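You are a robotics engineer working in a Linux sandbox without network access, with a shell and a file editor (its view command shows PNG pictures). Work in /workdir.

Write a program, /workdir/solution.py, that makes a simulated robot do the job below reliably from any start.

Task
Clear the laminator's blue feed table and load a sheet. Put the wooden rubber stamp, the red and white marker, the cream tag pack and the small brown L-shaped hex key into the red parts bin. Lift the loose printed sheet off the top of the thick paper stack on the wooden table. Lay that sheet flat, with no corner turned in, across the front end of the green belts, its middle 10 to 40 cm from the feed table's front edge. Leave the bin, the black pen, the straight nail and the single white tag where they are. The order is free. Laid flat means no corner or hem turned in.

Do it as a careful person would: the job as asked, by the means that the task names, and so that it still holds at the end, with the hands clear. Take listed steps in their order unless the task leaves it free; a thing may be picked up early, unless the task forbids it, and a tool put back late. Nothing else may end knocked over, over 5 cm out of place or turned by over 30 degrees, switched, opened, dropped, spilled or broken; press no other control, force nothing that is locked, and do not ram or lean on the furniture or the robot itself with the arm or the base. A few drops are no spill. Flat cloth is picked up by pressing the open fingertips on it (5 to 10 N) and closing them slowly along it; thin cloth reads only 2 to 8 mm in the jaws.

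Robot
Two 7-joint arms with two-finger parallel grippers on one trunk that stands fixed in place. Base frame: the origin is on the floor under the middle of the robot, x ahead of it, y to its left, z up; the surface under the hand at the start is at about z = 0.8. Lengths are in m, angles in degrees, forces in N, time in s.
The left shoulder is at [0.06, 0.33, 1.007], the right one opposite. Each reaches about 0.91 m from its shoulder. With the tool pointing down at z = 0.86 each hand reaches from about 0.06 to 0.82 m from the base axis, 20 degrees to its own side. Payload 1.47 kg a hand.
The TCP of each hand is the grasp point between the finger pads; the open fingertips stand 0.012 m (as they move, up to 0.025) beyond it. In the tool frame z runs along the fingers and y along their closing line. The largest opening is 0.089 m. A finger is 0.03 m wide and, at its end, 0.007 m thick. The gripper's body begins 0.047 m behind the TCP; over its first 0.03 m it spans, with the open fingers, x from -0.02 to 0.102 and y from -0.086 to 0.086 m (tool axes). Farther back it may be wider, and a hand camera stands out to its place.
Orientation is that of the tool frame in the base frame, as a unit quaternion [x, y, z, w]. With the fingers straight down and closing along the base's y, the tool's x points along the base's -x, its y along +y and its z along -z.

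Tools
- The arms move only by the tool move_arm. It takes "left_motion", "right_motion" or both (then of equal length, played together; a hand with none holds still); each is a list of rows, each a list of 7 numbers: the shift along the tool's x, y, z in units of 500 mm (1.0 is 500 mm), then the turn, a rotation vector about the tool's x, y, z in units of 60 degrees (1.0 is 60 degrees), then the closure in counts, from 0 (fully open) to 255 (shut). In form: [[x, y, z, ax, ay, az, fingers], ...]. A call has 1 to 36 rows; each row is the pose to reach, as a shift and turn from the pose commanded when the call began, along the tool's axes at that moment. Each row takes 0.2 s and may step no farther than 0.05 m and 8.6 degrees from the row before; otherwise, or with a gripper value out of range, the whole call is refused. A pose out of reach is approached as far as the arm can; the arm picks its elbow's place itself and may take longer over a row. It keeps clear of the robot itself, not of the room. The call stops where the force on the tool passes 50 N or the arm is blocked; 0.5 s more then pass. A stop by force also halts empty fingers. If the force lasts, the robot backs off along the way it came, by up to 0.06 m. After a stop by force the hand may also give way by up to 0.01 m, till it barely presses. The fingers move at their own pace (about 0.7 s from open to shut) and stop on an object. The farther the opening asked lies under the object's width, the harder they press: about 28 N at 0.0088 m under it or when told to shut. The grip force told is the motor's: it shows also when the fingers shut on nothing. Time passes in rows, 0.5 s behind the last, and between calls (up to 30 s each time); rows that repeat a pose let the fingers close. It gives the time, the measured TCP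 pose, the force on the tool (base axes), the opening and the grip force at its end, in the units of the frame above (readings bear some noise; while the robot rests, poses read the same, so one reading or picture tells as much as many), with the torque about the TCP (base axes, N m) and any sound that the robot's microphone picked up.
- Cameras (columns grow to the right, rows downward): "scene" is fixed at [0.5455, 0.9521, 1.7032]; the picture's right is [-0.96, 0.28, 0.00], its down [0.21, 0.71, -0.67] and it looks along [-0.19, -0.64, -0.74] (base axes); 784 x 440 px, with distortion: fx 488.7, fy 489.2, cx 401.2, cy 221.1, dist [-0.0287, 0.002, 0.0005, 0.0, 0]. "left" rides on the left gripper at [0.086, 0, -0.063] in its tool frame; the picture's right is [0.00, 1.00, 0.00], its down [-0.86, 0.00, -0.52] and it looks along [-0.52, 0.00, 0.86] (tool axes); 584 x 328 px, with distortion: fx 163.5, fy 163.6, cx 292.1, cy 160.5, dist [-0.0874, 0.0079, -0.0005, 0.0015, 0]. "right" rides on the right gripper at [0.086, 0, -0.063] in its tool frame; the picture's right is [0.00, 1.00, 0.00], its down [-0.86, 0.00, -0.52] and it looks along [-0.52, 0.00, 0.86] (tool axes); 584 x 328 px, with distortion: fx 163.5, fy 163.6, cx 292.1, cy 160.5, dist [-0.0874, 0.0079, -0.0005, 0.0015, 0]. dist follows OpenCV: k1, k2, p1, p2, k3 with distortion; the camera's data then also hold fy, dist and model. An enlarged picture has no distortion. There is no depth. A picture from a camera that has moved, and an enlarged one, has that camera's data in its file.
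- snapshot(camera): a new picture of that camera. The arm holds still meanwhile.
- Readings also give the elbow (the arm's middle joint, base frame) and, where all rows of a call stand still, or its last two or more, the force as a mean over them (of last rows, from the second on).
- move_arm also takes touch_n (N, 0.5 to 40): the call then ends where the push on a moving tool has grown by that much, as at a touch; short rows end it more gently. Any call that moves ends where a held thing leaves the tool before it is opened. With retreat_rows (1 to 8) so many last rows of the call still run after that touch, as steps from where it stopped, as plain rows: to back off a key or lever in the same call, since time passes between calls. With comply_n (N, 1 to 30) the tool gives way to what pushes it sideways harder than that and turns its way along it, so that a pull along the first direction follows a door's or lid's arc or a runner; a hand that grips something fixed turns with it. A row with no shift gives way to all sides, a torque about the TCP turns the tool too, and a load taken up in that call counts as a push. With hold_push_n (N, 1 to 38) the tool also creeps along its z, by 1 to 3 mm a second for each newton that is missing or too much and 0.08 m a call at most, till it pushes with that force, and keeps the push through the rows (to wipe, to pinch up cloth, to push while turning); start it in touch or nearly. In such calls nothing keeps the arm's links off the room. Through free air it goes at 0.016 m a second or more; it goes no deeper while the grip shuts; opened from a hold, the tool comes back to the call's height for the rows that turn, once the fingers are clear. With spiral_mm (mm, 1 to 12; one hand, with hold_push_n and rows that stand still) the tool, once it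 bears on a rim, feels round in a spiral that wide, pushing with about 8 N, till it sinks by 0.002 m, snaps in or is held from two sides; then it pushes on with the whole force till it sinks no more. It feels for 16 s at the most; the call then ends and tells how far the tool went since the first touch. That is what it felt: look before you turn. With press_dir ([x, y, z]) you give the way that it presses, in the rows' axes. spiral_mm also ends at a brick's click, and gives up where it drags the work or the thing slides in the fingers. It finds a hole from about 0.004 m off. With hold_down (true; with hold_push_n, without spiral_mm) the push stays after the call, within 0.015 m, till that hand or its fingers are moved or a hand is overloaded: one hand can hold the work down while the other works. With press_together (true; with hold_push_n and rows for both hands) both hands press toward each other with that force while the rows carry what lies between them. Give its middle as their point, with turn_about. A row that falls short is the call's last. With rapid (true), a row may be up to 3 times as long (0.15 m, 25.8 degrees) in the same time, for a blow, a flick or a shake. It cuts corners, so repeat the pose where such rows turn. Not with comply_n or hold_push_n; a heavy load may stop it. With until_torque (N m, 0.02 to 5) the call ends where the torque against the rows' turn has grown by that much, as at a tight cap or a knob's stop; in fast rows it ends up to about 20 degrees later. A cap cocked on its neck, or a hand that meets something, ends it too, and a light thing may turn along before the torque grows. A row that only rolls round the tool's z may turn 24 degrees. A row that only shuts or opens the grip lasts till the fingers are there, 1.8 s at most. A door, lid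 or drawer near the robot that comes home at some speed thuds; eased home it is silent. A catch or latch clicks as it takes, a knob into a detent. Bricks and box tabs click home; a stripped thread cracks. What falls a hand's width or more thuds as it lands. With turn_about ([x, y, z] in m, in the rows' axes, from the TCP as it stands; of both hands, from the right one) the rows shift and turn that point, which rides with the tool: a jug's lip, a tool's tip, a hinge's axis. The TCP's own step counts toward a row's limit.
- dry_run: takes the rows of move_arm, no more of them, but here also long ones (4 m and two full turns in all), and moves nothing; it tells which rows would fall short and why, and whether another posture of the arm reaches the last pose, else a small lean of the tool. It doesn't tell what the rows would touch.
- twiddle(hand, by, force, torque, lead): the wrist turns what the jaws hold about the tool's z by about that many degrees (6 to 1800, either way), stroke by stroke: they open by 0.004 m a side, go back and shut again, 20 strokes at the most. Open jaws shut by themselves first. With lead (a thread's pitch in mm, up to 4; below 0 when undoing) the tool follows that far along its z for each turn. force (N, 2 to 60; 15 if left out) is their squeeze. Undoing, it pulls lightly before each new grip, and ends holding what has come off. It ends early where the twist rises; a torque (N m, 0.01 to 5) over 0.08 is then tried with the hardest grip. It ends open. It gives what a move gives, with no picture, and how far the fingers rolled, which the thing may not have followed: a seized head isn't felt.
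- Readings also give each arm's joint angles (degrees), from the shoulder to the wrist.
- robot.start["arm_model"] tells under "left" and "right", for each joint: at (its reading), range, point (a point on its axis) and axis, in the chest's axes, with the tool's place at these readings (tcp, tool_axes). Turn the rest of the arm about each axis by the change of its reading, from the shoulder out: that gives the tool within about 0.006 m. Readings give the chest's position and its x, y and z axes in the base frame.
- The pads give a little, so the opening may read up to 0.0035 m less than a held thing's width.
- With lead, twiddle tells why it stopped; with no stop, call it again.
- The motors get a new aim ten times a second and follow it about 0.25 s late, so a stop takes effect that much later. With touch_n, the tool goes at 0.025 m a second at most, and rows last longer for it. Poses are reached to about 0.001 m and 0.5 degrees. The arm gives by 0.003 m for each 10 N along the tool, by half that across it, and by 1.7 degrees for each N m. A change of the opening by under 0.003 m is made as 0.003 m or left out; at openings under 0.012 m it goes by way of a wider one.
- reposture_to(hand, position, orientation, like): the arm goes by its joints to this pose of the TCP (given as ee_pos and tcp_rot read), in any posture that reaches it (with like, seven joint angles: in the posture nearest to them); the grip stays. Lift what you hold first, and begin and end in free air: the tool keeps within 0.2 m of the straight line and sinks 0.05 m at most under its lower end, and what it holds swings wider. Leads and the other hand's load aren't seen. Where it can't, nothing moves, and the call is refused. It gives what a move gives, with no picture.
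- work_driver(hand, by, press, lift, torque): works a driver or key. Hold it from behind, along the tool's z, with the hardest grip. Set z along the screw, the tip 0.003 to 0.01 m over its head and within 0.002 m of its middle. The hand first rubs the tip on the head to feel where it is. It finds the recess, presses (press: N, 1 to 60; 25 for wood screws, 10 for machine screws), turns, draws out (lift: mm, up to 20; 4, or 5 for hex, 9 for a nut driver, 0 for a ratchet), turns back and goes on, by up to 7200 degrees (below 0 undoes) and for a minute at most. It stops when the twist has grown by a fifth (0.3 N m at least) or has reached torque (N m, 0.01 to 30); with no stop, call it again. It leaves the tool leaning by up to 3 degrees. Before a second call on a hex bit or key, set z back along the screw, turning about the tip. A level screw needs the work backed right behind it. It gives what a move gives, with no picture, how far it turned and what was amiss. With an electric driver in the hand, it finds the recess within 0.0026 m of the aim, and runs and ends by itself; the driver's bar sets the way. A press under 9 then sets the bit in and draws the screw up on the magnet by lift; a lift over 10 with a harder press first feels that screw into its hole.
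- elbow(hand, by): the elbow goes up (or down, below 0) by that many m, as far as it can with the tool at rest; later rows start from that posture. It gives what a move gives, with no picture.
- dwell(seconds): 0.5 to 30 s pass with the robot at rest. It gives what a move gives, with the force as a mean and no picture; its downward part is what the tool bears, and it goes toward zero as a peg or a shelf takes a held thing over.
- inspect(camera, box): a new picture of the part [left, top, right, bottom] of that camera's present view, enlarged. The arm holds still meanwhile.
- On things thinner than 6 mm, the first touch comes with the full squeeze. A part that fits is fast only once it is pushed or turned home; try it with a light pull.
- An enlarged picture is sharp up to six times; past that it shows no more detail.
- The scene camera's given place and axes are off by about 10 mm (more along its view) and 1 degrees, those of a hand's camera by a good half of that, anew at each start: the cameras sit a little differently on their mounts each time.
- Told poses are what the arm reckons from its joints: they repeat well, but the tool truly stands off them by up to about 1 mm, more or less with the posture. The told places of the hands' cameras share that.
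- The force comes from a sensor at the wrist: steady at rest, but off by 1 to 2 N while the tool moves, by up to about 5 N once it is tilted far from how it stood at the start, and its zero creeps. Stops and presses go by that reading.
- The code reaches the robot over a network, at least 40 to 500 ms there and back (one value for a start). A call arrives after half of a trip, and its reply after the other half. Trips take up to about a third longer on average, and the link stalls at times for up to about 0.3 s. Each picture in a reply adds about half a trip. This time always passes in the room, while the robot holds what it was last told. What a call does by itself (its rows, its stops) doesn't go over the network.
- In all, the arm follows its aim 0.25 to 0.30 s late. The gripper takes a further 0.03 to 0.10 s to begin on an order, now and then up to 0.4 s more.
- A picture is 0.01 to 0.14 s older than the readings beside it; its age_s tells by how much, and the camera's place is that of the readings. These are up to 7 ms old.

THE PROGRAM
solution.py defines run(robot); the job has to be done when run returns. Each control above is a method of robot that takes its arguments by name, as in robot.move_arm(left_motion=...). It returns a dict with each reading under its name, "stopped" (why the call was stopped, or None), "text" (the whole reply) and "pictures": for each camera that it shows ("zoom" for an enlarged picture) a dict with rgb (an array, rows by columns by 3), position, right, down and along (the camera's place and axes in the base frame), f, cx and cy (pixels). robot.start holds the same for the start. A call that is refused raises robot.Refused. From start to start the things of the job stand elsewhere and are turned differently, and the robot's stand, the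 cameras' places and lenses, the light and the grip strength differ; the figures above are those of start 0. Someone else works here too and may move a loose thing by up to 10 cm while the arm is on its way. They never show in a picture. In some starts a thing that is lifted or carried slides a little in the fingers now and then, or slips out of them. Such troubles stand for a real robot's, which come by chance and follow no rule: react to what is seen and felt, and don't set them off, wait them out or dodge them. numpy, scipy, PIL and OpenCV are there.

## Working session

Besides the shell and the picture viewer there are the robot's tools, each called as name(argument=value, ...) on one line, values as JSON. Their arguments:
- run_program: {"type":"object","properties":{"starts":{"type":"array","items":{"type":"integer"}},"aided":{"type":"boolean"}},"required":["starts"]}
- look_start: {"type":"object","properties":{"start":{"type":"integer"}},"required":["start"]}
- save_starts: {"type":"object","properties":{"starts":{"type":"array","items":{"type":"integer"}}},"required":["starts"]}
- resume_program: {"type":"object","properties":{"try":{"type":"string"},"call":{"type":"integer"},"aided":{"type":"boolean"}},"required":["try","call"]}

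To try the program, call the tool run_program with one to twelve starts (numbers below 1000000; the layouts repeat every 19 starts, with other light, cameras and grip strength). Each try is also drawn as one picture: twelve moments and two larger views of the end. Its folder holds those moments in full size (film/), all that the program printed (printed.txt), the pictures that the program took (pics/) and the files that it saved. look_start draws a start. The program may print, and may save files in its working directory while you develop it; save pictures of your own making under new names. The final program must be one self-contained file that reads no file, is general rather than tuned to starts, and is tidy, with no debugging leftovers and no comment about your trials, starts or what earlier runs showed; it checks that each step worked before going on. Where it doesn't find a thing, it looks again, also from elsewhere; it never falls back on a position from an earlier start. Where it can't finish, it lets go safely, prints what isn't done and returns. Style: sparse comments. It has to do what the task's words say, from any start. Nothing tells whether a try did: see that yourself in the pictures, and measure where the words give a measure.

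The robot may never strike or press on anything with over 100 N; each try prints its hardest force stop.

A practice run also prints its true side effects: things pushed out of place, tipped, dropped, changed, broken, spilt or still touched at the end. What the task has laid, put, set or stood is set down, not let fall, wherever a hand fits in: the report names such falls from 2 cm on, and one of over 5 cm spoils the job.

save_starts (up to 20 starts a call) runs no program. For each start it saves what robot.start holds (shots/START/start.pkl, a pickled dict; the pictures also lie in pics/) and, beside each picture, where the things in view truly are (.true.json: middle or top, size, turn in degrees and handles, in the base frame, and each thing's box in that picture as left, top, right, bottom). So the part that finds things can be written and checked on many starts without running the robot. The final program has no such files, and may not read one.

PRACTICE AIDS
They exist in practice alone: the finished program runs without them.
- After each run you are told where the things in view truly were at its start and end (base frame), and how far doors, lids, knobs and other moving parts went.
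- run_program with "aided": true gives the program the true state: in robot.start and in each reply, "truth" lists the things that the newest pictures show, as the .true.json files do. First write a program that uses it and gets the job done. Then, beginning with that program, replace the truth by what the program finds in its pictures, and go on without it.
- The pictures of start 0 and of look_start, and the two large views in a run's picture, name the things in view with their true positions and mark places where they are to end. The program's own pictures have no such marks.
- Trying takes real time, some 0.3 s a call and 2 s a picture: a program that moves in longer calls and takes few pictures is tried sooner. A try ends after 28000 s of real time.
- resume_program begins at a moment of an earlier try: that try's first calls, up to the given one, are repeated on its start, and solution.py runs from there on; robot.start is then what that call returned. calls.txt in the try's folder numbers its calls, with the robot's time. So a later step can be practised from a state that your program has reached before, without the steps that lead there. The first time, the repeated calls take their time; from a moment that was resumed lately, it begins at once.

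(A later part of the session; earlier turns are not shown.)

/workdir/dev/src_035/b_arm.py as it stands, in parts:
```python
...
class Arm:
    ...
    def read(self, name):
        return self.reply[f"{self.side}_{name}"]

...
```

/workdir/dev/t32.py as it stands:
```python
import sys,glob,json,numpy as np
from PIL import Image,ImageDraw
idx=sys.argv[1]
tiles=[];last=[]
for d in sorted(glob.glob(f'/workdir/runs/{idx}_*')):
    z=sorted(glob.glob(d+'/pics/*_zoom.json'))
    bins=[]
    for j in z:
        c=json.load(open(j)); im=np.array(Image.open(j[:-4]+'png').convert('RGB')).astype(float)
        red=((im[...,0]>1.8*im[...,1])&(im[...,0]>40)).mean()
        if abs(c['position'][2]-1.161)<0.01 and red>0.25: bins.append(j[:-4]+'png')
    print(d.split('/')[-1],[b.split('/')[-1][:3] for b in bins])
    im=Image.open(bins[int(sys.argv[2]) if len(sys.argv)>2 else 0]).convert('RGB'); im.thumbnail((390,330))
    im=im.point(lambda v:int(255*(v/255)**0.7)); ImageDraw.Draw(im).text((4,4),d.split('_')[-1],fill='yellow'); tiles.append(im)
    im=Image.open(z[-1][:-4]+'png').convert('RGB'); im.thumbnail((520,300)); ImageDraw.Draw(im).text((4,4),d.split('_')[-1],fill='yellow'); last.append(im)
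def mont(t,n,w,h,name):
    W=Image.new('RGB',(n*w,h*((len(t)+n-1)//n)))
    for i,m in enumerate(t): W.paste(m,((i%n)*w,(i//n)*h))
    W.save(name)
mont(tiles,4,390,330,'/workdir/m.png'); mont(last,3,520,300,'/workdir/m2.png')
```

run_program(starts=[235,236,237,238,239,240,241,242,243,245,247,248])

```text
start 235: the program ran to its end; ended at 355 s after 176 calls; force stops 0; side effects: none; picture: runs/037_start235/film.png
truly, at the start (base frame, m): rubber stamp middle [0.545, 0.161, 0.84], turned 123.0 degrees; parts bin middle [0.73, 0.11, 0.864], turned 0.0 degrees; hex key middle [0.362, 0.023, 0.803], turned 131.0 degrees; outsize tag pack middle [0.433, 0.321, 0.819], turned 9.0 degrees; marker pen middle [0.447, 0.181, 0.809], turned 3.0 degrees; printed sheet middle [0.395, 0.711, 1.048], its own corners [[0.2, 0.905, 1.048], [0.291, 0.457, 1.048], [0.59, 0.518, 1.048], [0.499, 0.966, 1.048]], 100% lying open; feed belts top [0.44, 0.115, 0.802], turned -90.0 degrees; printed sheet bundle middle [0.394, 0.741, 1.032], turned -79.0 degrees; printed sheet bundle middle [0.395, 0.741, 1.009], turned -78.0 degrees; printed sheet bundle middle [0.396, 0.741, 0.987], turned -79.0 degrees; guide clamp screw middle [0.5, 0.488, 0.859], turned to 0.0 degrees (shut 0.0, open 180.0); printed sheet bundle middle [0.395, 0.742, 0.964], turned -79.0 degrees; printed sheet bundle middle [0.395, 0.741, 0.941], turned -79.0 degrees; front belt roller middle [0.254, 0.116, 0.774], turned to 0.0 degrees (shut 0.0, open 360.0); blank tag middle [0.486, 0.411, 0.8], its own corners [[0.434, 0.421, 0.8], [0.443, 0.38, 0.8], [0.539, 0.401, 0.8], [0.53, 0.442, 0.8]], 100% lying open; side guide middle [0.575, 0.397, 0.823], slid to 0.0 (shut 0.0, open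 0.03)
truly, at the end (base frame, m): rubber stamp middle [0.723, 0.056, 0.844], turned 108.0 degrees; parts bin middle [0.73, 0.11, 0.864], turned 0.0 degrees; outsize tag pack middle [0.747, 0.131, 0.839], turned 14.0 degrees; marker pen middle [0.732, 0.117, 0.817], turned -64.0 degrees; printed sheet middle [0.439, 0.114, 0.802], its own corners [[0.29, 0.344, 0.802], [0.284, -0.113, 0.802], [0.589, -0.116, 0.802], [0.595, 0.341, 0.802]], 100% lying open; feed belts top [0.44, 0.115, 0.802], turned -90.0 degrees; front belt roller middle [0.254, 0.116, 0.774], turned to 0.0 degrees (shut 0.0, open 360.0)
truly, parts that move: guide clamp screw turns from 0 (shut) to 180 (open) degrees: 0 at the start, 0 to 0 on the way, 0 at the end; front belt roller turns from 0 (shut) to 360 (open) degrees: 0 at the start, 0 to 0 on the way, 0 at the end; side guide slides from 0 (shut) to 30 (open) mm: 0 at the start, 0 to 0 on the way, 0 at the end; knee stop slides from 0 (shut) to 8 (open) mm: 0 at the start, 0 to 0 on the way, 0 at the end; conveyor belts slides from 0 (shut) to 500000 (open) mm: 0 at the start, 0 to 0 on the way, 0 at the end
Done.

start 236: the program ran to its end; ended at 363 s after 184 calls; force stops 0; side effects: none; picture: runs/037_start236/film.png
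truly, at the start (base frame, m): rubber stamp middle [0.53, 0.07, 0.84], turned -90.0 degrees; parts bin middle [0.73, 0.11, 0.864], turned 0.0 degrees; hex key middle [0.432, 0.107, 0.803], turned -90.0 degrees; outsize tag pack middle [0.32, 0.17, 0.819], turned -90.0 degrees; marker pen middle [0.44, -0.02, 0.809], turned 0.0 degrees; printed sheet middle [0.395, 0.711, 1.048], its own corners [[0.2, 0.905, 1.048], [0.291, 0.457, 1.048], [0.59, 0.518, 1.048], [0.499, 0.966, 1.048]], 100% lying open; feed belts top [0.44, 0.115, 0.802], turned -90.0 degrees; front belt roller middle [0.254, 0.116, 0.774], turned to 0.0 degrees (shut 0.0, open 360.0); guide clamp screw middle [0.5, 0.488, 0.859], turned to 0.0 degrees (shut 0.0, open 180.0)
truly, at the end (base frame, m): rubber stamp middle [0.709, 0.114, 0.855], turned 9.0 degrees; parts bin middle [0.73, 0.11, 0.864], turned 0.0 degrees; outsize tag pack middle [0.725, 0.08, 0.835], turned -180.0 degrees; marker pen middle [0.74, 0.122, 0.816], turned 117.0 degrees; printed sheet middle [0.436, 0.115, 0.802], its own corners [[0.283, 0.342, 0.802], [0.284, -0.115, 0.802], [0.589, -0.113, 0.802], [0.588, 0.344, 0.802]], 100% lying open; feed belts top [0.44, 0.115, 0.802], turned -90.0 degrees; front belt roller middle [0.254, 0.116, 0.774], turned to 0.0 degrees (shut 0.0, open 360.0)
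truly, parts that move: front belt roller turns from 0 (shut) to 360 (open) degrees: 0 at the start, 0 to 0 on the way, 0 at the end; guide clamp screw turns from 0 (shut) to 180 (open) degrees: 0 at the start, 0 to 0 on the way, 0 at the end; side guide slides from 0 (shut) to 30 (open) mm: 0 at the start, 0 to 0 on the way, 0 at the end; knee stop slides from 0 (shut) to 8 (open) mm: 0 at the start, 0 to 0 on the way, 0 at the end; conveyor belts slides from 0 (shut) to 500000 (open) mm: 0 at the start, 0 to 0 on the way, 0 at the end
Done.

start 237: the program ran to its end; ended at 384 s after 214 calls; force stops 0; side effects: none; picture: runs/037_start237/film.png
truly, at the start (base frame, m): rubber stamp middle [0.53, 0.12, 0.84], turned -90.0 degrees; parts bin middle [0.73, 0.16, 0.864], turned 0.0 degrees; hex key middle [0.432, 0.157, 0.803], turned -90.0 degrees; outsize tag pack middle [0.32, 0.22, 0.819], turned -90.0 degrees; marker pen middle [0.44, 0.03, 0.809], turned 0.0 degrees; printed sheet middle [0.395, 0.761, 1.048], its own corners [[0.2, 0.955, 1.048], [0.291, 0.507, 1.048], [0.59, 0.568, 1.048], [0.499, 1.016, 1.048]], 100% lying open; feed belts top [0.44, 0.165, 0.802], turned -90.0 degrees; guide clamp screw middle [0.5, 0.538, 0.859], turned to 0.0 degrees (shut 0.0, open 180.0); printed sheet bundle middle [0.394, 0.791, 1.032], turned -79.0 degrees; blank tag middle [0.487, 0.461, 0.8], its own corners [[0.434, 0.471, 0.8], [0.443, 0.43, 0.8], [0.539, 0.451, 0.8], [0.53, 0.492, 0.8]], 100% lying open; printed sheet bundle middle [0.395, 0.791, 1.009], turned -78.0 degrees; side guide middle [0.576, 0.447, 0.823], slid to 0.0 (shut 0.0, open 0.03); printed sheet bundle middle [0.396, 0.791, 0.987], turned -79.0 degrees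; pen cap middle [0.551, 0.443, 0.805], turned -89.0 degrees; front belt roller middle [0.254, 0.166, 0.774], turned to 0.0 degrees (shut 0.0, open 360.0); printed sheet bundle middle [0.395, 0.791, 0.964], turned -79.0 degrees
truly, at the end (base frame, m): rubber stamp middle [0.749, 0.091, 0.844], turned 19.0 degrees; parts bin middle [0.73, 0.16, 0.864], turned 0.0 degrees; hex key middle [0.753, 0.181, 0.807], turned -163.0 degrees; outsize tag pack middle [0.749, 0.154, 0.833], turned -7.0 degrees; marker pen middle [0.708, 0.179, 0.815], turned -100.0 degrees; printed sheet middle [0.428, 0.165, 0.802], its own corners [[0.268, 0.389, 0.802], [0.284, -0.068, 0.802], [0.589, -0.058, 0.802], [0.573, 0.399, 0.802]], 100% lying open; feed belts top [0.44, 0.165, 0.802], turned -90.0 degrees; front belt roller middle [0.254, 0.166, 0.774], turned to 0.0 degrees (shut 0.0, open 360.0)
truly, parts that move: guide clamp screw turns from 0 (shut) to 180 (open) degrees: 0 at the start, 0 to 0 on the way, 0 at the end; side guide slides from 0 (shut) to 30 (open) mm: 0 at the start, 0 to 0 on the way, 0 at the end; front belt roller turns from 0 (shut) to 360 (open) degrees: 0 at the start, 0 to 0 on the way, 0 at the end; knee stop slides from 0 (shut) to 8 (open) mm: 0 at the start, 0 to 0 on the way, 0 at the end; conveyor belts slides from 0 (shut) to 500000 (open) mm: 0 at the start, 0 to 0 on the way, 0 at the end
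Trying again: the stamp slipped out.
Done.

start 238: the program ran to its end; ended at 343 s after 181 calls; force stops 0; side effects: none; picture: runs/037_start238/film.png
truly, at the start (base frame, m): rubber stamp middle [0.53, 0.12, 0.84], turned -90.0 degrees; parts bin middle [0.73, 0.16, 0.864], turned 0.0 degrees; hex key middle [0.432, 0.157, 0.803], turned -90.0 degrees; outsize tag pack middle [0.32, 0.22, 0.819], turned -90.0 degrees; marker pen middle [0.44, 0.03, 0.809], turned 0.0 degrees; printed sheet middle [0.395, 0.761, 1.048], its own corners [[0.2, 0.955, 1.048], [0.291, 0.507, 1.048], [0.59, 0.568, 1.048], [0.499, 1.016, 1.048]], 100% lying open; feed belts top [0.44, 0.165, 0.802], turned -90.0 degrees; printed sheet bundle middle [0.394, 0.791, 1.032], turned -79.0 degrees; printed sheet bundle middle [0.395, 0.791, 1.009], turned -78.0 degrees; guide clamp screw middle [0.5, 0.538, 0.859], turned to 0.0 degrees (shut 0.0, open 180.0); printed sheet bundle middle [0.396, 0.791, 0.987], turned -79.0 degrees; printed sheet bundle middle [0.395, 0.791, 0.964], turned -79.0 degrees; printed sheet bundle middle [0.395, 0.791, 0.941], turned -79.0 degrees; blank tag middle [0.487, 0.461, 0.8], its own corners [[0.434, 0.471, 0.8], [0.443, 0.43, 0.8], [0.539, 0.451, 0.8], [0.53, 0.492, 0.8]], 100% lying open
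truly, at the end (base frame, m): rubber stamp middle [0.709, 0.148, 0.853], turned 4.0 degrees; parts bin middle [0.73, 0.16, 0.864], turned 0.0 degrees; outsize tag pack middle [0.725, 0.11, 0.834], turned 180.0 degrees; marker pen middle [0.736, 0.167, 0.817], turned -60.0 degrees; printed sheet middle [0.437, 0.163, 0.802], its own corners [[0.288, 0.394, 0.802], [0.282, -0.063, 0.802], [0.587, -0.067, 0.802], [0.593, 0.39, 0.802]], 100% lying open; feed belts top [0.44, 0.165, 0.802], turned -90.0 degrees; front belt roller middle [0.254, 0.166, 0.774], turned to 0.0 degrees (shut 0.0, open 360.0)
truly, parts that move: guide clamp screw turns from 0 (shut) to 180 (open) degrees: 0 at the start, 0 to 0 on the way, 0 at the end; front belt roller turns from 0 (shut) to 360 (open) degrees: 0 at the start, 0 to 0 on the way, 0 at the end; side guide slides from 0 (shut) to 30 (open) mm: 0 at the start, 0 to 0 on the way, 0 at the end; conveyor belts slides from 0 (shut) to 500000 (open) mm: 0 at the start, 0 to 0 on the way, 0 at the end
Done.

start 239: the program ran to its end; ended at 539 s after 264 calls; force stops 0; side effects: none; picture: runs/037_start239/film.png
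truly, at the start (base frame, m): rubber stamp middle [0.53, 0.07, 0.84], turned -90.0 degrees; parts bin middle [0.73, 0.11, 0.864], turned 0.0 degrees; hex key middle [0.432, 0.107, 0.803], turned -90.0 degrees; outsize tag pack middle [0.32, 0.17, 0.819], turned -90.0 degrees; marker pen middle [0.44, -0.02, 0.809], turned 0.0 degrees; printed sheet middle [0.395, 0.711, 1.048], its own corners [[0.2, 0.905, 1.048], [0.291, 0.457, 1.048], [0.59, 0.518, 1.048], [0.499, 0.966, 1.048]], 100% lying open; feed belts top [0.44, 0.115, 0.802], turned -90.0 degrees
truly, at the end (base frame, m): rubber stamp middle [0.726, 0.142, 0.833], turned -92.0 degrees; parts bin middle [0.73, 0.11, 0.864], turned 0.0 degrees; outsize tag pack middle [0.722, 0.065, 0.823], turned -51.0 degrees; marker pen middle [0.734, 0.125, 0.817], turned 120.0 degrees; printed sheet middle [0.431, 0.115, 0.802], its own corners [[0.275, 0.342, 0.802], [0.282, -0.115, 0.802], [0.587, -0.111, 0.802], [0.58, 0.346, 0.802]], 100% lying open; feed belts top [0.44, 0.115, 0.802], turned -90.0 degrees; front belt roller middle [0.254, 0.116, 0.774], turned to 0.0 degrees (shut 0.0, open 360.0)
truly, parts that move: front belt roller turns from 0 (shut) to 360 (open) degrees: 0 at the start, 0 to 0 on the way, 0 at the end; side guide slides from 0 (shut) to 30 (open) mm: 0 at the start, 0 to 0 on the way, 0 at the end; guide clamp screw turns from 0 (shut) to 180 (open) degrees: 0 at the start, 0 to 0 on the way, 0 at the end; knee stop slides from 0 (shut) to 8 (open) mm: 0 at the start, 0 to 0 on the way, 0 at the end; conveyor belts slides from 0 (shut) to 500000 (open) mm: 0 at the start, 0 to 0.1 on the way, 0.1 at the end
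Trying again: the tag pack slipped out.
Trying again: the stamp slipped out.
Trying again: the stamp slipped out.
Done.

start 240: the program ran to its end; ended at 415 s after 197 calls; force stops 0; side effects: none; picture: runs/037_start240/film.png
truly, at the start (base frame, m): rubber stamp middle [0.608, 0.113, 0.84], turned 77.0 degrees; parts bin middle [0.73, 0.11, 0.864], turned 0.0 degrees; hex key middle [0.385, -0.059, 0.803], turned -31.0 degrees; outsize tag pack middle [0.428, 0.187, 0.819], turned -124.0 degrees; marker pen middle [0.531, -0.029, 0.809], turned 7.0 degrees; printed sheet middle [0.395, 0.711, 1.048], its own corners [[0.2, 0.905, 1.048], [0.291, 0.457, 1.048], [0.59, 0.518, 1.048], [0.499, 0.966, 1.048]], 100% lying open; feed belts top [0.44, 0.115, 0.802], turned -90.0 degrees; front belt roller middle [0.254, 0.116, 0.774], turned to 0.0 degrees (shut 0.0, open 360.0); guide clamp screw middle [0.5, 0.488, 0.859], turned to 0.0 degrees (shut 0.0, open 180.0)
truly, at the end (base frame, m): rubber stamp middle [0.761, 0.163, 0.846], turned 125.0 degrees; parts bin middle [0.73, 0.11, 0.864], turned 0.0 degrees; hex key middle [0.751, 0.131, 0.807], turned -20.0 degrees; outsize tag pack middle [0.731, 0.073, 0.823], turned 132.0 degrees; marker pen middle [0.736, 0.119, 0.813], turned -48.0 degrees; printed sheet middle [0.438, 0.115, 0.802], its own corners [[0.287, 0.345, 0.802], [0.283, -0.112, 0.802], [0.588, -0.115, 0.802], [0.592, 0.342, 0.802]], 100% lying open; feed belts top [0.44, 0.115, 0.802], turned -90.0 degrees; front belt roller middle [0.254, 0.116, 0.774], turned to 0.0 degrees (shut 0.0, open 360.0)
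truly, parts that move: front belt roller turns from 0 (shut) to 360 (open) degrees: 0 at the start, 0 to 0 on the way, 0 at the end; guide clamp screw turns from 0 (shut) to 180 (open) degrees: 0 at the start, 0 to 0 on the way, 0 at the end; side guide slides from 0 (shut) to 30 (open) mm: 0 at the start, 0 to 0 on the way, 0 at the end; knee stop slides from 0 (shut) to 8 (open) mm: 0 at the start, 0 to 0 on the way, 0 at the end; conveyor belts slides from 0 (shut) to 500000 (open) mm: 0 at the start, 0 to 0 on the way, -0 at the end
Trying again: the fingers met something beside the marker.
Done.

start 241: the program ran to its end; ended at 349 s after 174 calls; force stops 0; side effects: none; picture: runs/037_start241/film.png
truly, at the start (base frame, m): rubber stamp middle [0.522, 0.218, 0.84], turned 151.0 degrees; parts bin middle [0.78, 0.06, 0.864], turned 0.0 degrees; hex key middle [0.363, 0.067, 0.803], turned -172.0 degrees; outsize tag pack middle [0.493, 0.125, 0.819], turned -165.0 degrees; marker pen middle [0.555, -0.089, 0.809], turned -27.0 degrees; printed sheet middle [0.445, 0.661, 1.048], its own corners [[0.25, 0.855, 1.048], [0.341, 0.407, 1.048], [0.64, 0.468, 1.048], [0.549, 0.916, 1.048]], 100% lying open; feed belts top [0.49, 0.065, 0.802], turned -90.0 degrees
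truly, at the end (base frame, m): rubber stamp middle [0.767, 0.015, 0.844], turned 112.0 degrees; parts bin middle [0.78, 0.06, 0.864], turned 0.0 degrees; outsize tag pack middle [0.782, 0.085, 0.826], turned 126.0 degrees; marker pen middle [0.839, 0.041, 0.816], turned -91.0 degrees; printed sheet middle [0.419, 0.067, 0.802], its own corners [[0.265, 0.294, 0.802], [0.268, -0.163, 0.802], [0.573, -0.161, 0.802], [0.57, 0.296, 0.802]], 100% lying open; feed belts top [0.49, 0.065, 0.802], turned -90.0 degrees; front belt roller middle [0.304, 0.066, 0.774], turned to 0.0 degrees (shut 0.0, open 360.0)
truly, parts that move: front belt roller turns from 0 (shut) to 360 (open) degrees: 0 at the start, 0 to 0 on the way, 0 at the end; side guide slides from 0 (shut) to 30 (open) mm: 0 at the start, 0 to 0 on the way, 0 at the end; guide clamp screw turns from 0 (shut) to 180 (open) degrees: 0 at the start, 0 to 0 on the way, 0 at the end; conveyor belts slides from 0 (shut) to 500000 (open) mm: 0 at the start, 0 to 0 on the way, 0 at the end
Done.

start 242: the program ran to its end; ended at 367 s after 203 calls; force stops 0; side effects: none; picture: runs/037_start242/film.png
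truly, at the start (base frame, m): rubber stamp middle [0.492, 0.156, 0.84], turned 6.0 degrees; parts bin middle [0.73, 0.16, 0.864], turned 0.0 degrees; hex key middle [0.444, 0.373, 0.803], turned -96.0 degrees; outsize tag pack middle [0.394, 0.22, 0.819], turned 22.0 degrees; marker pen middle [0.548, 0.03, 0.809], turned 1.0 degrees; printed sheet middle [0.395, 0.761, 1.048], its own corners [[0.2, 0.955, 1.048], [0.291, 0.507, 1.048], [0.59, 0.568, 1.048], [0.499, 1.016, 1.048]], 100% lying open; feed belts top [0.44, 0.165, 0.802], turned -90.0 degrees; guide clamp screw middle [0.5, 0.538, 0.859], turned to 0.0 degrees (shut 0.0, open 180.0); printed sheet bundle middle [0.394, 0.791, 1.032], turned -79.0 degrees; front belt roller middle [0.254, 0.166, 0.774], turned to 0.0 degrees (shut 0.0, open 360.0); blank tag middle [0.486, 0.461, 0.8], its own corners [[0.434, 0.471, 0.8], [0.443, 0.43, 0.8], [0.539, 0.451, 0.8], [0.53, 0.492, 0.8]], 100% lying open; printed sheet bundle middle [0.395, 0.791, 1.009], turned -78.0 degrees; printed sheet bundle middle [0.396, 0.791, 0.987], turned -79.0 degrees; side guide middle [0.575, 0.447, 0.823], slid to 0.0 (shut 0.0, open 0.03); pen cap middle [0.551, 0.443, 0.805], turned -89.0 degrees; printed sheet bundle middle [0.395, 0.792, 0.964], turned -79.0 degrees
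truly, at the end (base frame, m): rubber stamp middle [0.76, 0.202, 0.844], turned -63.0 degrees; parts bin middle [0.73, 0.16, 0.864], turned 0.0 degrees; hex key middle [0.726, 0.201, 0.807], turned 154.0 degrees; outsize tag pack middle [0.719, 0.104, 0.833], turned 0.0 degrees; marker pen middle [0.735, 0.164, 0.817], turned -61.0 degrees; printed sheet middle [0.44, 0.162, 0.802], its own corners [[0.291, 0.393, 0.802], [0.283, -0.064, 0.802], [0.588, -0.07, 0.802], [0.596, 0.387, 0.802]], 100% lying open; feed belts top [0.44, 0.165, 0.802], turned -90.0 degrees; front belt roller middle [0.254, 0.166, 0.774], turned to 0.0 degrees (shut 0.0, open 360.0)
truly, parts that move: guide clamp screw turns from 0 (shut) to 180 (open) degrees: 0 at the start, 0 to 0 on the way, 0 at the end; front belt roller turns from 0 (shut) to 360 (open) degrees: 0 at the start, 0 to 0 on the way, 0 at the end; side guide slides from 0 (shut) to 30 (open) mm: 0 at the start, 0 to 0 on the way, 0 at the end; conveyor belts slides from 0 (shut) to 500000 (open) mm: 0 at the start, 0 to 0 on the way, 0 at the end; knee stop slides from 0 (shut) to 8 (open) mm: 0 at the start, 0 to 0 on the way, 0 at the end
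Done.

start 243: the program ran to its end; ended at 384 s after 182 calls; force stops 0; side effects: none; picture: runs/037_start243/film.png
truly, at the start (base frame, m): rubber stamp middle [0.53, 0.07, 0.84], turned -90.0 degrees; parts bin middle [0.73, 0.11, 0.864], turned 0.0 degrees; hex key middle [0.432, 0.107, 0.803], turned -90.0 degrees; outsize tag pack middle [0.32, 0.17, 0.819], turned -90.0 degrees; marker pen middle [0.44, -0.02, 0.809], turned 0.0 degrees; printed sheet middle [0.395, 0.711, 1.048], its own corners [[0.2, 0.905, 1.048], [0.291, 0.457, 1.048], [0.59, 0.518, 1.048], [0.499, 0.966, 1.048]], 100% lying open; feed belts top [0.44, 0.115, 0.802], turned -90.0 degrees; guide clamp screw middle [0.5, 0.488, 0.859], turned to 0.0 degrees (shut 0.0, open 180.0); front belt roller middle [0.254, 0.116, 0.774], turned to 0.0 degrees (shut 0.0, open 360.0); printed sheet bundle middle [0.394, 0.741, 1.032], turned -79.0 degrees; printed sheet bundle middle [0.395, 0.741, 1.009], turned -78.0 degrees; blank tag middle [0.487, 0.411, 0.8], its own corners [[0.434, 0.421, 0.8], [0.443, 0.38, 0.8], [0.539, 0.401, 0.8], [0.53, 0.442, 0.8]], 100% lying open
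truly, at the end (base frame, m): rubber stamp middle [0.714, 0.044, 0.844], turned 8.0 degrees; parts bin middle [0.73, 0.11, 0.864], turned 0.0 degrees; outsize tag pack middle [0.722, 0.1, 0.836], turned 180.0 degrees; marker pen middle [0.739, 0.121, 0.817], turned -61.0 degrees; printed sheet middle [0.437, 0.115, 0.802], its own corners [[0.288, 0.345, 0.802], [0.282, -0.112, 0.802], [0.587, -0.116, 0.802], [0.593, 0.341, 0.802]], 100% lying open; feed belts top [0.44, 0.115, 0.802], turned -90.0 degrees; front belt roller middle [0.254, 0.116, 0.774], turned to 0.0 degrees (shut 0.0, open 360.0)
truly, parts that move: guide clamp screw turns from 0 (shut) to 180 (open) degrees: 0 at the start, 0 to 0 on the way, 0 at the end; front belt roller turns from 0 (shut) to 360 (open) degrees: 0 at the start, 0 to 0 on the way, 0 at the end; side guide slides from 0 (shut) to 30 (open) mm: 0 at the start, 0 to 0 on the way, 0 at the end; knee stop slides from 0 (shut) to 8 (open) mm: 0 at the start, 0 to 0 on the way, 0 at the end; conveyor belts slides from 0 (shut) to 500000 (open) mm: 0 at the start, 0 to 0 on the way, 0 at the end
Done.

start 245: the program ran to its end; ended at 460 s after 256 calls; force stops 0; side effects: none; picture: runs/037_start245/film.png
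truly, at the start (base frame, m): rubber stamp middle [0.425, 0.182, 0.84], turned -6.0 degrees; parts bin middle [0.73, 0.11, 0.864], turned 0.0 degrees; hex key middle [0.432, 0.016, 0.803], turned 179.0 degrees; outsize tag pack middle [0.47, 0.276, 0.819], turned 170.0 degrees; marker pen middle [0.354, -0.059, 0.809], turned 4.0 degrees; printed sheet middle [0.395, 0.711, 1.048], its own corners [[0.2, 0.905, 1.048], [0.291, 0.457, 1.048], [0.59, 0.518, 1.048], [0.499, 0.966, 1.048]], 100% lying open; feed belts top [0.44, 0.115, 0.802], turned -90.0 degrees; guide clamp screw middle [0.5, 0.488, 0.859], turned to 0.0 degrees (shut 0.0, open 180.0); blank tag middle [0.487, 0.411, 0.8], its own corners [[0.434, 0.421, 0.8], [0.443, 0.38, 0.8], [0.539, 0.401, 0.8], [0.53, 0.442, 0.8]], 100% lying open; front belt roller middle [0.254, 0.116, 0.774], turned to 0.0 degrees (shut 0.0, open 360.0); pen cap middle [0.551, 0.393, 0.805], turned -89.0 degrees; side guide middle [0.576, 0.397, 0.823], slid to 0.0 (shut 0.0, open 0.03); printed sheet bundle middle [0.394, 0.741, 1.032], turned -79.0 degrees
truly, at the end (base frame, m): rubber stamp middle [0.719, 0.058, 0.844], turned -46.0 degrees; parts bin middle [0.731, 0.11, 0.864], turned 0.0 degrees; outsize tag pack middle [0.748, 0.156, 0.836], turned -133.0 degrees; marker pen middle [0.736, 0.122, 0.818], turned 119.0 degrees; printed sheet middle [0.438, 0.114, 0.802], its own corners [[0.288, 0.345, 0.802], [0.282, -0.112, 0.802], [0.587, -0.117, 0.802], [0.593, 0.34, 0.802]], 100% lying open; feed belts top [0.44, 0.115, 0.802], turned -90.0 degrees; front belt roller middle [0.254, 0.116, 0.774], turned to 0.0 degrees (shut 0.0, open 360.0)
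truly, parts that move: guide clamp screw turns from 0 (shut) to 180 (open) degrees: 0 at the start, 0 to 0 on the way, 0 at the end; front belt roller turns from 0 (shut) to 360 (open) degrees: 0 at the start, 0 to 0 on the way, 0 at the end; side guide slides from 0 (shut) to 30 (open) mm: 0 at the start, 0 to 0 on the way, 0 at the end; knee stop slides from 0 (shut) to 8 (open) mm: 0 at the start, 0 to 0 on the way, 0 at the end; conveyor belts slides from 0 (shut) to 500000 (open) mm: 0 at the start, 0 to 0 on the way, -0 at the end
Trying again: the tag pack slipped out.
Trying again: the tag pack slipped out.
Trying again: the stamp slipped out.
Done.

start 247: the program ran to its end; ended at 444 s after 208 calls; force stops 0; side effects: none; picture: runs/037_start247/film.png
truly, at the start (base frame, m): rubber stamp middle [0.51, -0.108, 0.84], turned -102.0 degrees; parts bin middle [0.73, 0.11, 0.864], turned 0.0 degrees; hex key middle [0.545, 0.225, 0.803], turned 74.0 degrees; outsize tag pack middle [0.335, -0.037, 0.819], turned -83.0 degrees; marker pen middle [0.44, -0.02, 0.809], turned 0.0 degrees; printed sheet middle [0.395, 0.711, 1.048], its own corners [[0.2, 0.905, 1.048], [0.291, 0.457, 1.048], [0.59, 0.518, 1.048], [0.499, 0.966, 1.048]], 100% lying open; feed belts top [0.44, 0.115, 0.802], turned -90.0 degrees; front belt roller middle [0.254, 0.116, 0.774], turned to 0.0 degrees (shut 0.0, open 360.0)
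truly, at the end (base frame, m): rubber stamp middle [0.753, 0.151, 0.828], turned 11.0 degrees; parts bin middle [0.73, 0.11, 0.864], turned 0.0 degrees; outsize tag pack middle [0.724, 0.095, 0.823], turned -55.0 degrees; marker pen middle [0.742, 0.122, 0.815], turned -54.0 degrees; printed sheet middle [0.436, 0.115, 0.802], its own corners [[0.286, 0.344, 0.802], [0.282, -0.113, 0.802], [0.587, -0.115, 0.802], [0.591, 0.342, 0.802]], 100% lying open; feed belts top [0.44, 0.115, 0.802], turned -90.0 degrees; front belt roller middle [0.254, 0.116, 0.774], turned to 0.0 degrees (shut 0.0, open 360.0)
truly, parts that move: front belt roller turns from 0 (shut) to 360 (open) degrees: 0 at the start, 0 to 0 on the way, 0 at the end; side guide slides from 0 (shut) to 30 (open) mm: 0 at the start, 0 to 0 on the way, 0 at the end; guide clamp screw turns from 0 (shut) to 180 (open) degrees: 0 at the start, 0 to 0 on the way, 0 at the end; conveyor belts slides from 0 (shut) to 500000 (open) mm: 0 at the start, 0 to 0.1 on the way, 0.1 at the end
Trying again: the stamp slipped out.
Done.

start 248: the program ran to its end; ended at 415 s after 232 calls; force stops 0; side effects: none; picture: runs/037_start248/film.png
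truly, at the start (base frame, m): rubber stamp middle [0.5, 0.326, 0.84], turned -81.0 degrees; parts bin middle [0.73, 0.21, 0.864], turned 0.0 degrees; hex key middle [0.587, 0.32, 0.803], turned -29.0 degrees; outsize tag pack middle [0.322, 0.209, 0.819], turned -11.0 degrees; marker pen middle [0.468, 0.05, 0.809], turned 161.0 degrees; printed sheet middle [0.395, 0.811, 1.048], its own corners [[0.2, 1.005, 1.048], [0.291, 0.557, 1.048], [0.59, 0.618, 1.048], [0.499, 1.066, 1.048]], 100% lying open; feed belts top [0.44, 0.215, 0.802], turned -90.0 degrees; guide clamp screw middle [0.5, 0.588, 0.859], turned to 0.0 degrees (shut 0.0, open 180.0); printed sheet bundle middle [0.395, 0.841, 1.032], turned -79.0 degrees; printed sheet bundle middle [0.395, 0.841, 1.009], turned -78.0 degrees; printed sheet bundle middle [0.396, 0.841, 0.987], turned -79.0 degrees; front belt roller middle [0.254, 0.216, 0.774], turned to 0.0 degrees (shut 0.0, open 360.0); blank tag middle [0.487, 0.511, 0.8], its own corners [[0.434, 0.521, 0.8], [0.443, 0.48, 0.8], [0.539, 0.501, 0.8], [0.53, 0.542, 0.8]], 100% lying open; printed sheet bundle middle [0.395, 0.841, 0.964], turned -79.0 degrees; side guide middle [0.576, 0.497, 0.823], slid to 0.0 (shut 0.0, open 0.03); pen cap middle [0.551, 0.493, 0.805], turned -89.0 degrees
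truly, at the end (base frame, m): rubber stamp middle [0.742, 0.208, 0.848], turned -46.0 degrees; parts bin middle [0.73, 0.21, 0.864], turned 0.0 degrees; outsize tag pack middle [0.722, 0.166, 0.823], turned -50.0 degrees; marker pen middle [0.756, 0.245, 0.813], turned 123.0 degrees; printed sheet middle [0.44, 0.213, 0.802], its own corners [[0.293, 0.445, 0.802], [0.282, -0.012, 0.802], [0.587, -0.019, 0.802], [0.598, 0.438, 0.802]], 100% lying open; feed belts top [0.44, 0.215, 0.802], turned -90.0 degrees; front belt roller middle [0.254, 0.216, 0.774], turned to 0.0 degrees (shut 0.0, open 360.0)
truly, parts that move: guide clamp screw turns from 0 (shut) to 180 (open) degrees: 0 at the start, 0 to 0 on the way, 0 at the end; front belt roller turns from 0 (shut) to 360 (open) degrees: 0 at the start, 0 to 0 on the way, 0 at the end; side guide slides from 0 (shut) to 30 (open) mm: 0 at the start, 0 to 0 on the way, 0 at the end; knee stop slides from 0 (shut) to 8 (open) mm: 0 at the start, 0 to 0 on the way, 0 at the end; conveyor belts slides from 0 (shut) to 500000 (open) mm: 0 at the start, 0 to 0.1 on the way, 0.1 at the end
Trying again: the fingers met something beside the marker.
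Trying again: the tag pack slipped out.
Done.
```

```bash
cd /workdir && sed -i 's/mont(tiles,4,390,330/mont(tiles,4,390,222/' dev/t32.py && python3 dev/t32.py 037; head -3 runs/037_start239/calls.txt; ls runs/037_start239; cat runs/037_start239/printed.txt; python3 - <<'EOF'
import re
for r in ('237','239','245','247','248'):
    L=open(f'/workdir/runs/037_start{r}/calls.txt').read().split('\n')
    print(r,[l for l in L if len(l.split())>4][:12])
EOF
```

```text
037_start235 ['066', '107', '143', '176']
037_start236 ['069', '115', '149', '185']
037_start237 ['069', '109', '148', '179', '217']
037_start238 ['070', '109', '143', '182']
037_start239 ['073', '118', '146', '185', '213', '240', '273']
037_start240 ['071', '096', '137', '170', '203']
037_start241 ['066', '108', '143', '178']
037_start242 ['099', '138', '172', '207']
037_start243 ['071', '112', '146', '183']
037_start245 ['066', '112', '140', '170', '207', '233', '265']
037_start247 ['073', '112', '150', '178', '214']
037_start248 ['072', '097', '137', '166', '201', '236']
1 3.5 s move_arm
2 5.8 s reposture_to
3 8.1 s move_arm
calls.txt
film
film.png
pics
printed.txt
solution.py
Trying again: the tag pack slipped out.
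Trying again: the stamp slipped out.
Trying again: the stamp slipped out.
Done.
237 []
239 []
245 []
247 []
248 []
```

View /workdir/m.png

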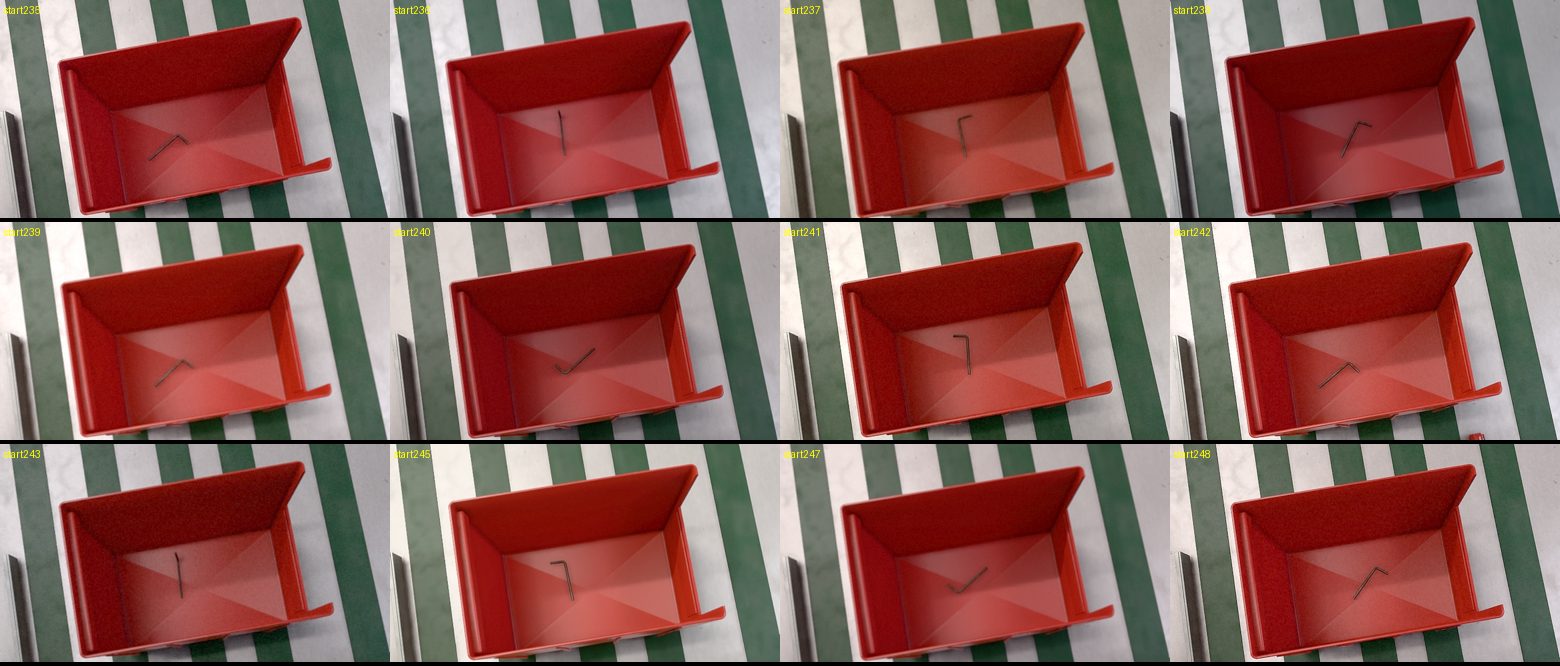

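View /workdir/runs/037_start239/film.png

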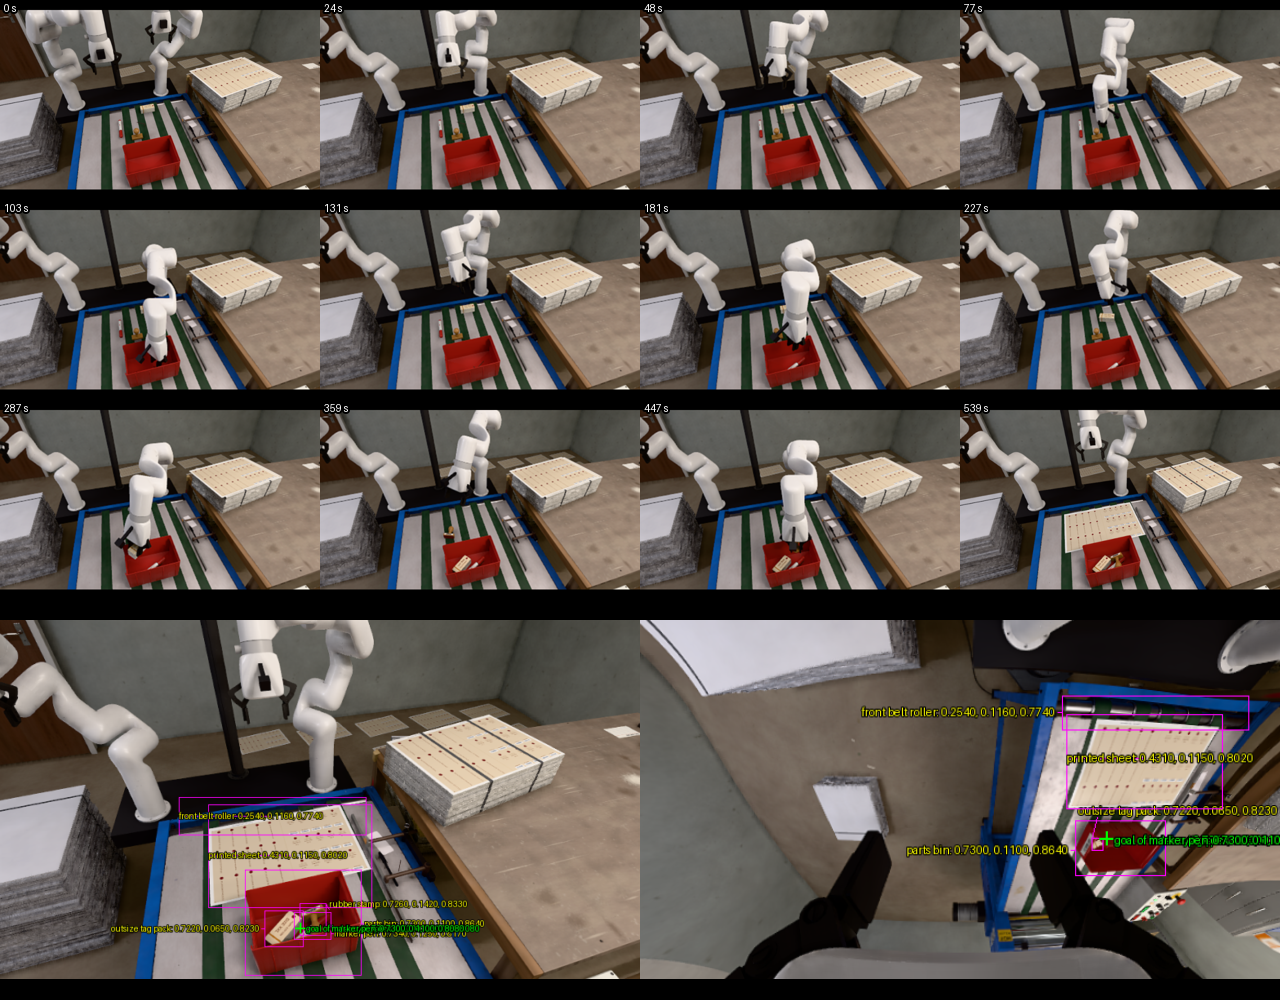

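```bash
cd /workdir && python3 - <<'EOF'
import glob
for d in sorted(glob.glob('/workdir/runs/03[67]_*')):
    if 'slipped' not in open(d+'/printed.txt').read(): continue
    L=[l.split() for l in open(d+'/calls.txt')]
    print(d.split('/')[-1],[l.split(': ')[1].strip() for l in open(d+'/printed.txt') if ':' in l])
    s=''; t=0; seq=[]
    for n,tt,_,k in L:
        seq.append((int(n),k,float(tt)-t)); t=float(tt)
    print('   ',''.join({'move_arm':'m','reposture_to':'r','inspect':' I ','snapshot':'S'}[k] for n,k,dt in seq))
EOF
```

```text
036_start225 ['the tag pack slipped out.']
    mrmmSmmmSmmrSmmrSmmSmmSm I mmrm I  I mmmm I mmmmmmmmmmSmmmmmmm I mm I  I mrmrm I mmm I mmmmmmmmmSmmmmmmmm I mm I  I mmrm I mm I mmmmmmmmmmm I mrm I  I mmrm I mm I mmmmmmmmmSmmmmmm I mm I  I mmrm I mmmmm I mmmmmmmmrmSmmmmmm I mm I  I mmrm I mmrSmrrmmmmmmmmmmmmrm I 
036_start226 ['the stamp slipped out.']
    mrmmSmmmSmmSmrmSmmSmmSm I mmmr I  I mmm I mmmmmmmmmmSmmmmmm I mm I  I mmrm I mmmrmmm I mmmmmmmmmrSmmmmmmmm I mm I  I mmrm I mmrm I mmmmmmmmmSmmmmmm I mm I  I mrmrm I mmm I mmmmmmmmmmr I mrm I  I mmrm I mmmrmm I mmmmmmmmmSmmmmmmm I mm I  I mmrm I mmrSmrrmmmmmmmmmmmmrm I 
036_start233 ['the tag pack slipped out.']
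    mrmmSmmmSmmrSmrmSmrmSmmSm I mmrm I  I mmm I mmmmmmmmmmSmmmmmmmm I mm I  I mmrm I mmm I mmmmmmmmmSmmmmmmmm I mmr I  I mmrm I mmrm I mmmmmmmmmmm I mm I  I mrmrm I mmm I mmmmmmmmSmmmmmm I mm I  I mmrm I mmrmmrm I mmmmmmmmmSmmmmmm I mrm I  I mmrm I mmrSmrrmmmmmmmmmmmmrm I 
037_start237 ['the stamp slipped out.']
    mrmmSmmmSmmrSmmrSmmSmmSm I mmrm I  I mmmm I mmmmmmmmmmSmmmmmmr I mm I  I mmrm I mmm I mmmmmmmmmSmmmmmmmmm I mm I  I mmrm I mmrmrm I mmmmmmmmmSmmmmmm I mm I  I mmrm I mmrmmrm I mmmmmmmmmm I mm I  I mmrm I mmmrmm I mmmmmmmmmrSmmmmmm I mm I  I mmrm I mmrSmrrmmmmmmmmmmmmrm I 
037_start239 ['the tag pack slipped out.', 'the stamp slipped out.', 'the stamp slipped out.']
    mrmmSmmmSmmSmrmSmrmSmmSm I mmrm I  I mmmm I mmmmmmmmmmrSmmmmmmm I mm I  I mmrm I mmmrmmm I mmmmmmmmmSmmmmmmmrm I mm I  I mmrm I mm I mmmmmmmmmmm I mm I  I mmrm I mmmrmm I mmmmmmmmmrSmmmmmm I mm I  I mmmr I mmmm I mmmmmmmmmmr I mrm I  I mmrm I mmm I mmmmmmmmm I mm I  I mmrm I mmm I mmmmmmmmmSmmmmmmm I mm I  I mrmrm I mmrSmrrmmmmmmmmmmmmrm I 
037_start245 ['the tag pack slipped out.', 'the tag pack slipped out.', 'the stamp slipped out.']
    mrmmSmmmSmmSmrmSmmSmmSm I mmmr I  I mmm I mmmmmmmmmmSmmmmmm I mm I  I mmrm I mmmrmmm I mmmmmmmmmrSmmmmmmmm I mm I  I mmrm I mmrm I mmmmmmmmm I mm I  I mrmrm I mmrm I mmmmmmmmmm I mm I  I mmrm I mmmm I mmmmmmmmrmSmmmmmmm I mm I  I mmrm I mm I mmmmmmmmmmm I mm I  I mmrm I mmm I mmmmmmmmSmmmmmm I mm I  I mmrm I mmrSmrrmmmmmmmmmmmmrm I 
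037_start247 ['the stamp slipped out.']
    mrmmSmmmSmmSmrmSmmSmmSm I mmmr I  I mmmm I mmmmmmmmmmrSmmmmmmmm I mm I  I mmrm I mmm I mmmmmmmmmSmmmmmmmm I mm I  I mmrm I mmmm I mmmmmmmmrmSmmmmmm I mm I  I mmrm I mrmm I mmmmmmmmmm I mm I  I mmrm I mmm I mmmmmmmmmSmmmmmmmm I mm I  I mmrm I mmrSmrrmmmmmmmmmmmmrm I 
037_start248 ['the fingers met something beside the marker.', 'the tag pack slipped out.']
    mrmmSmmmSmmSmrmSmrmSmmSm I mmrm I  I mmmmm I mmmmmmmmmmmrSmmmmmm I mm I  I mmrm I mmm I mmmmmm I mmr I  I mmrm I mmmm I mmmmmmmmmSmmmmmmmm I mm I  I mmrm I mmm I mmmmmmmmmmmr I mm I  I mmrm I mmm I mmmmmmmmrmSmmmmmm I mm I  I mmrm I mmrmm I mmmmmmmmmSmmmmmm I mrm I  I mmrm I mmrSmrrmmmmmmmmmmmmrm I 
```

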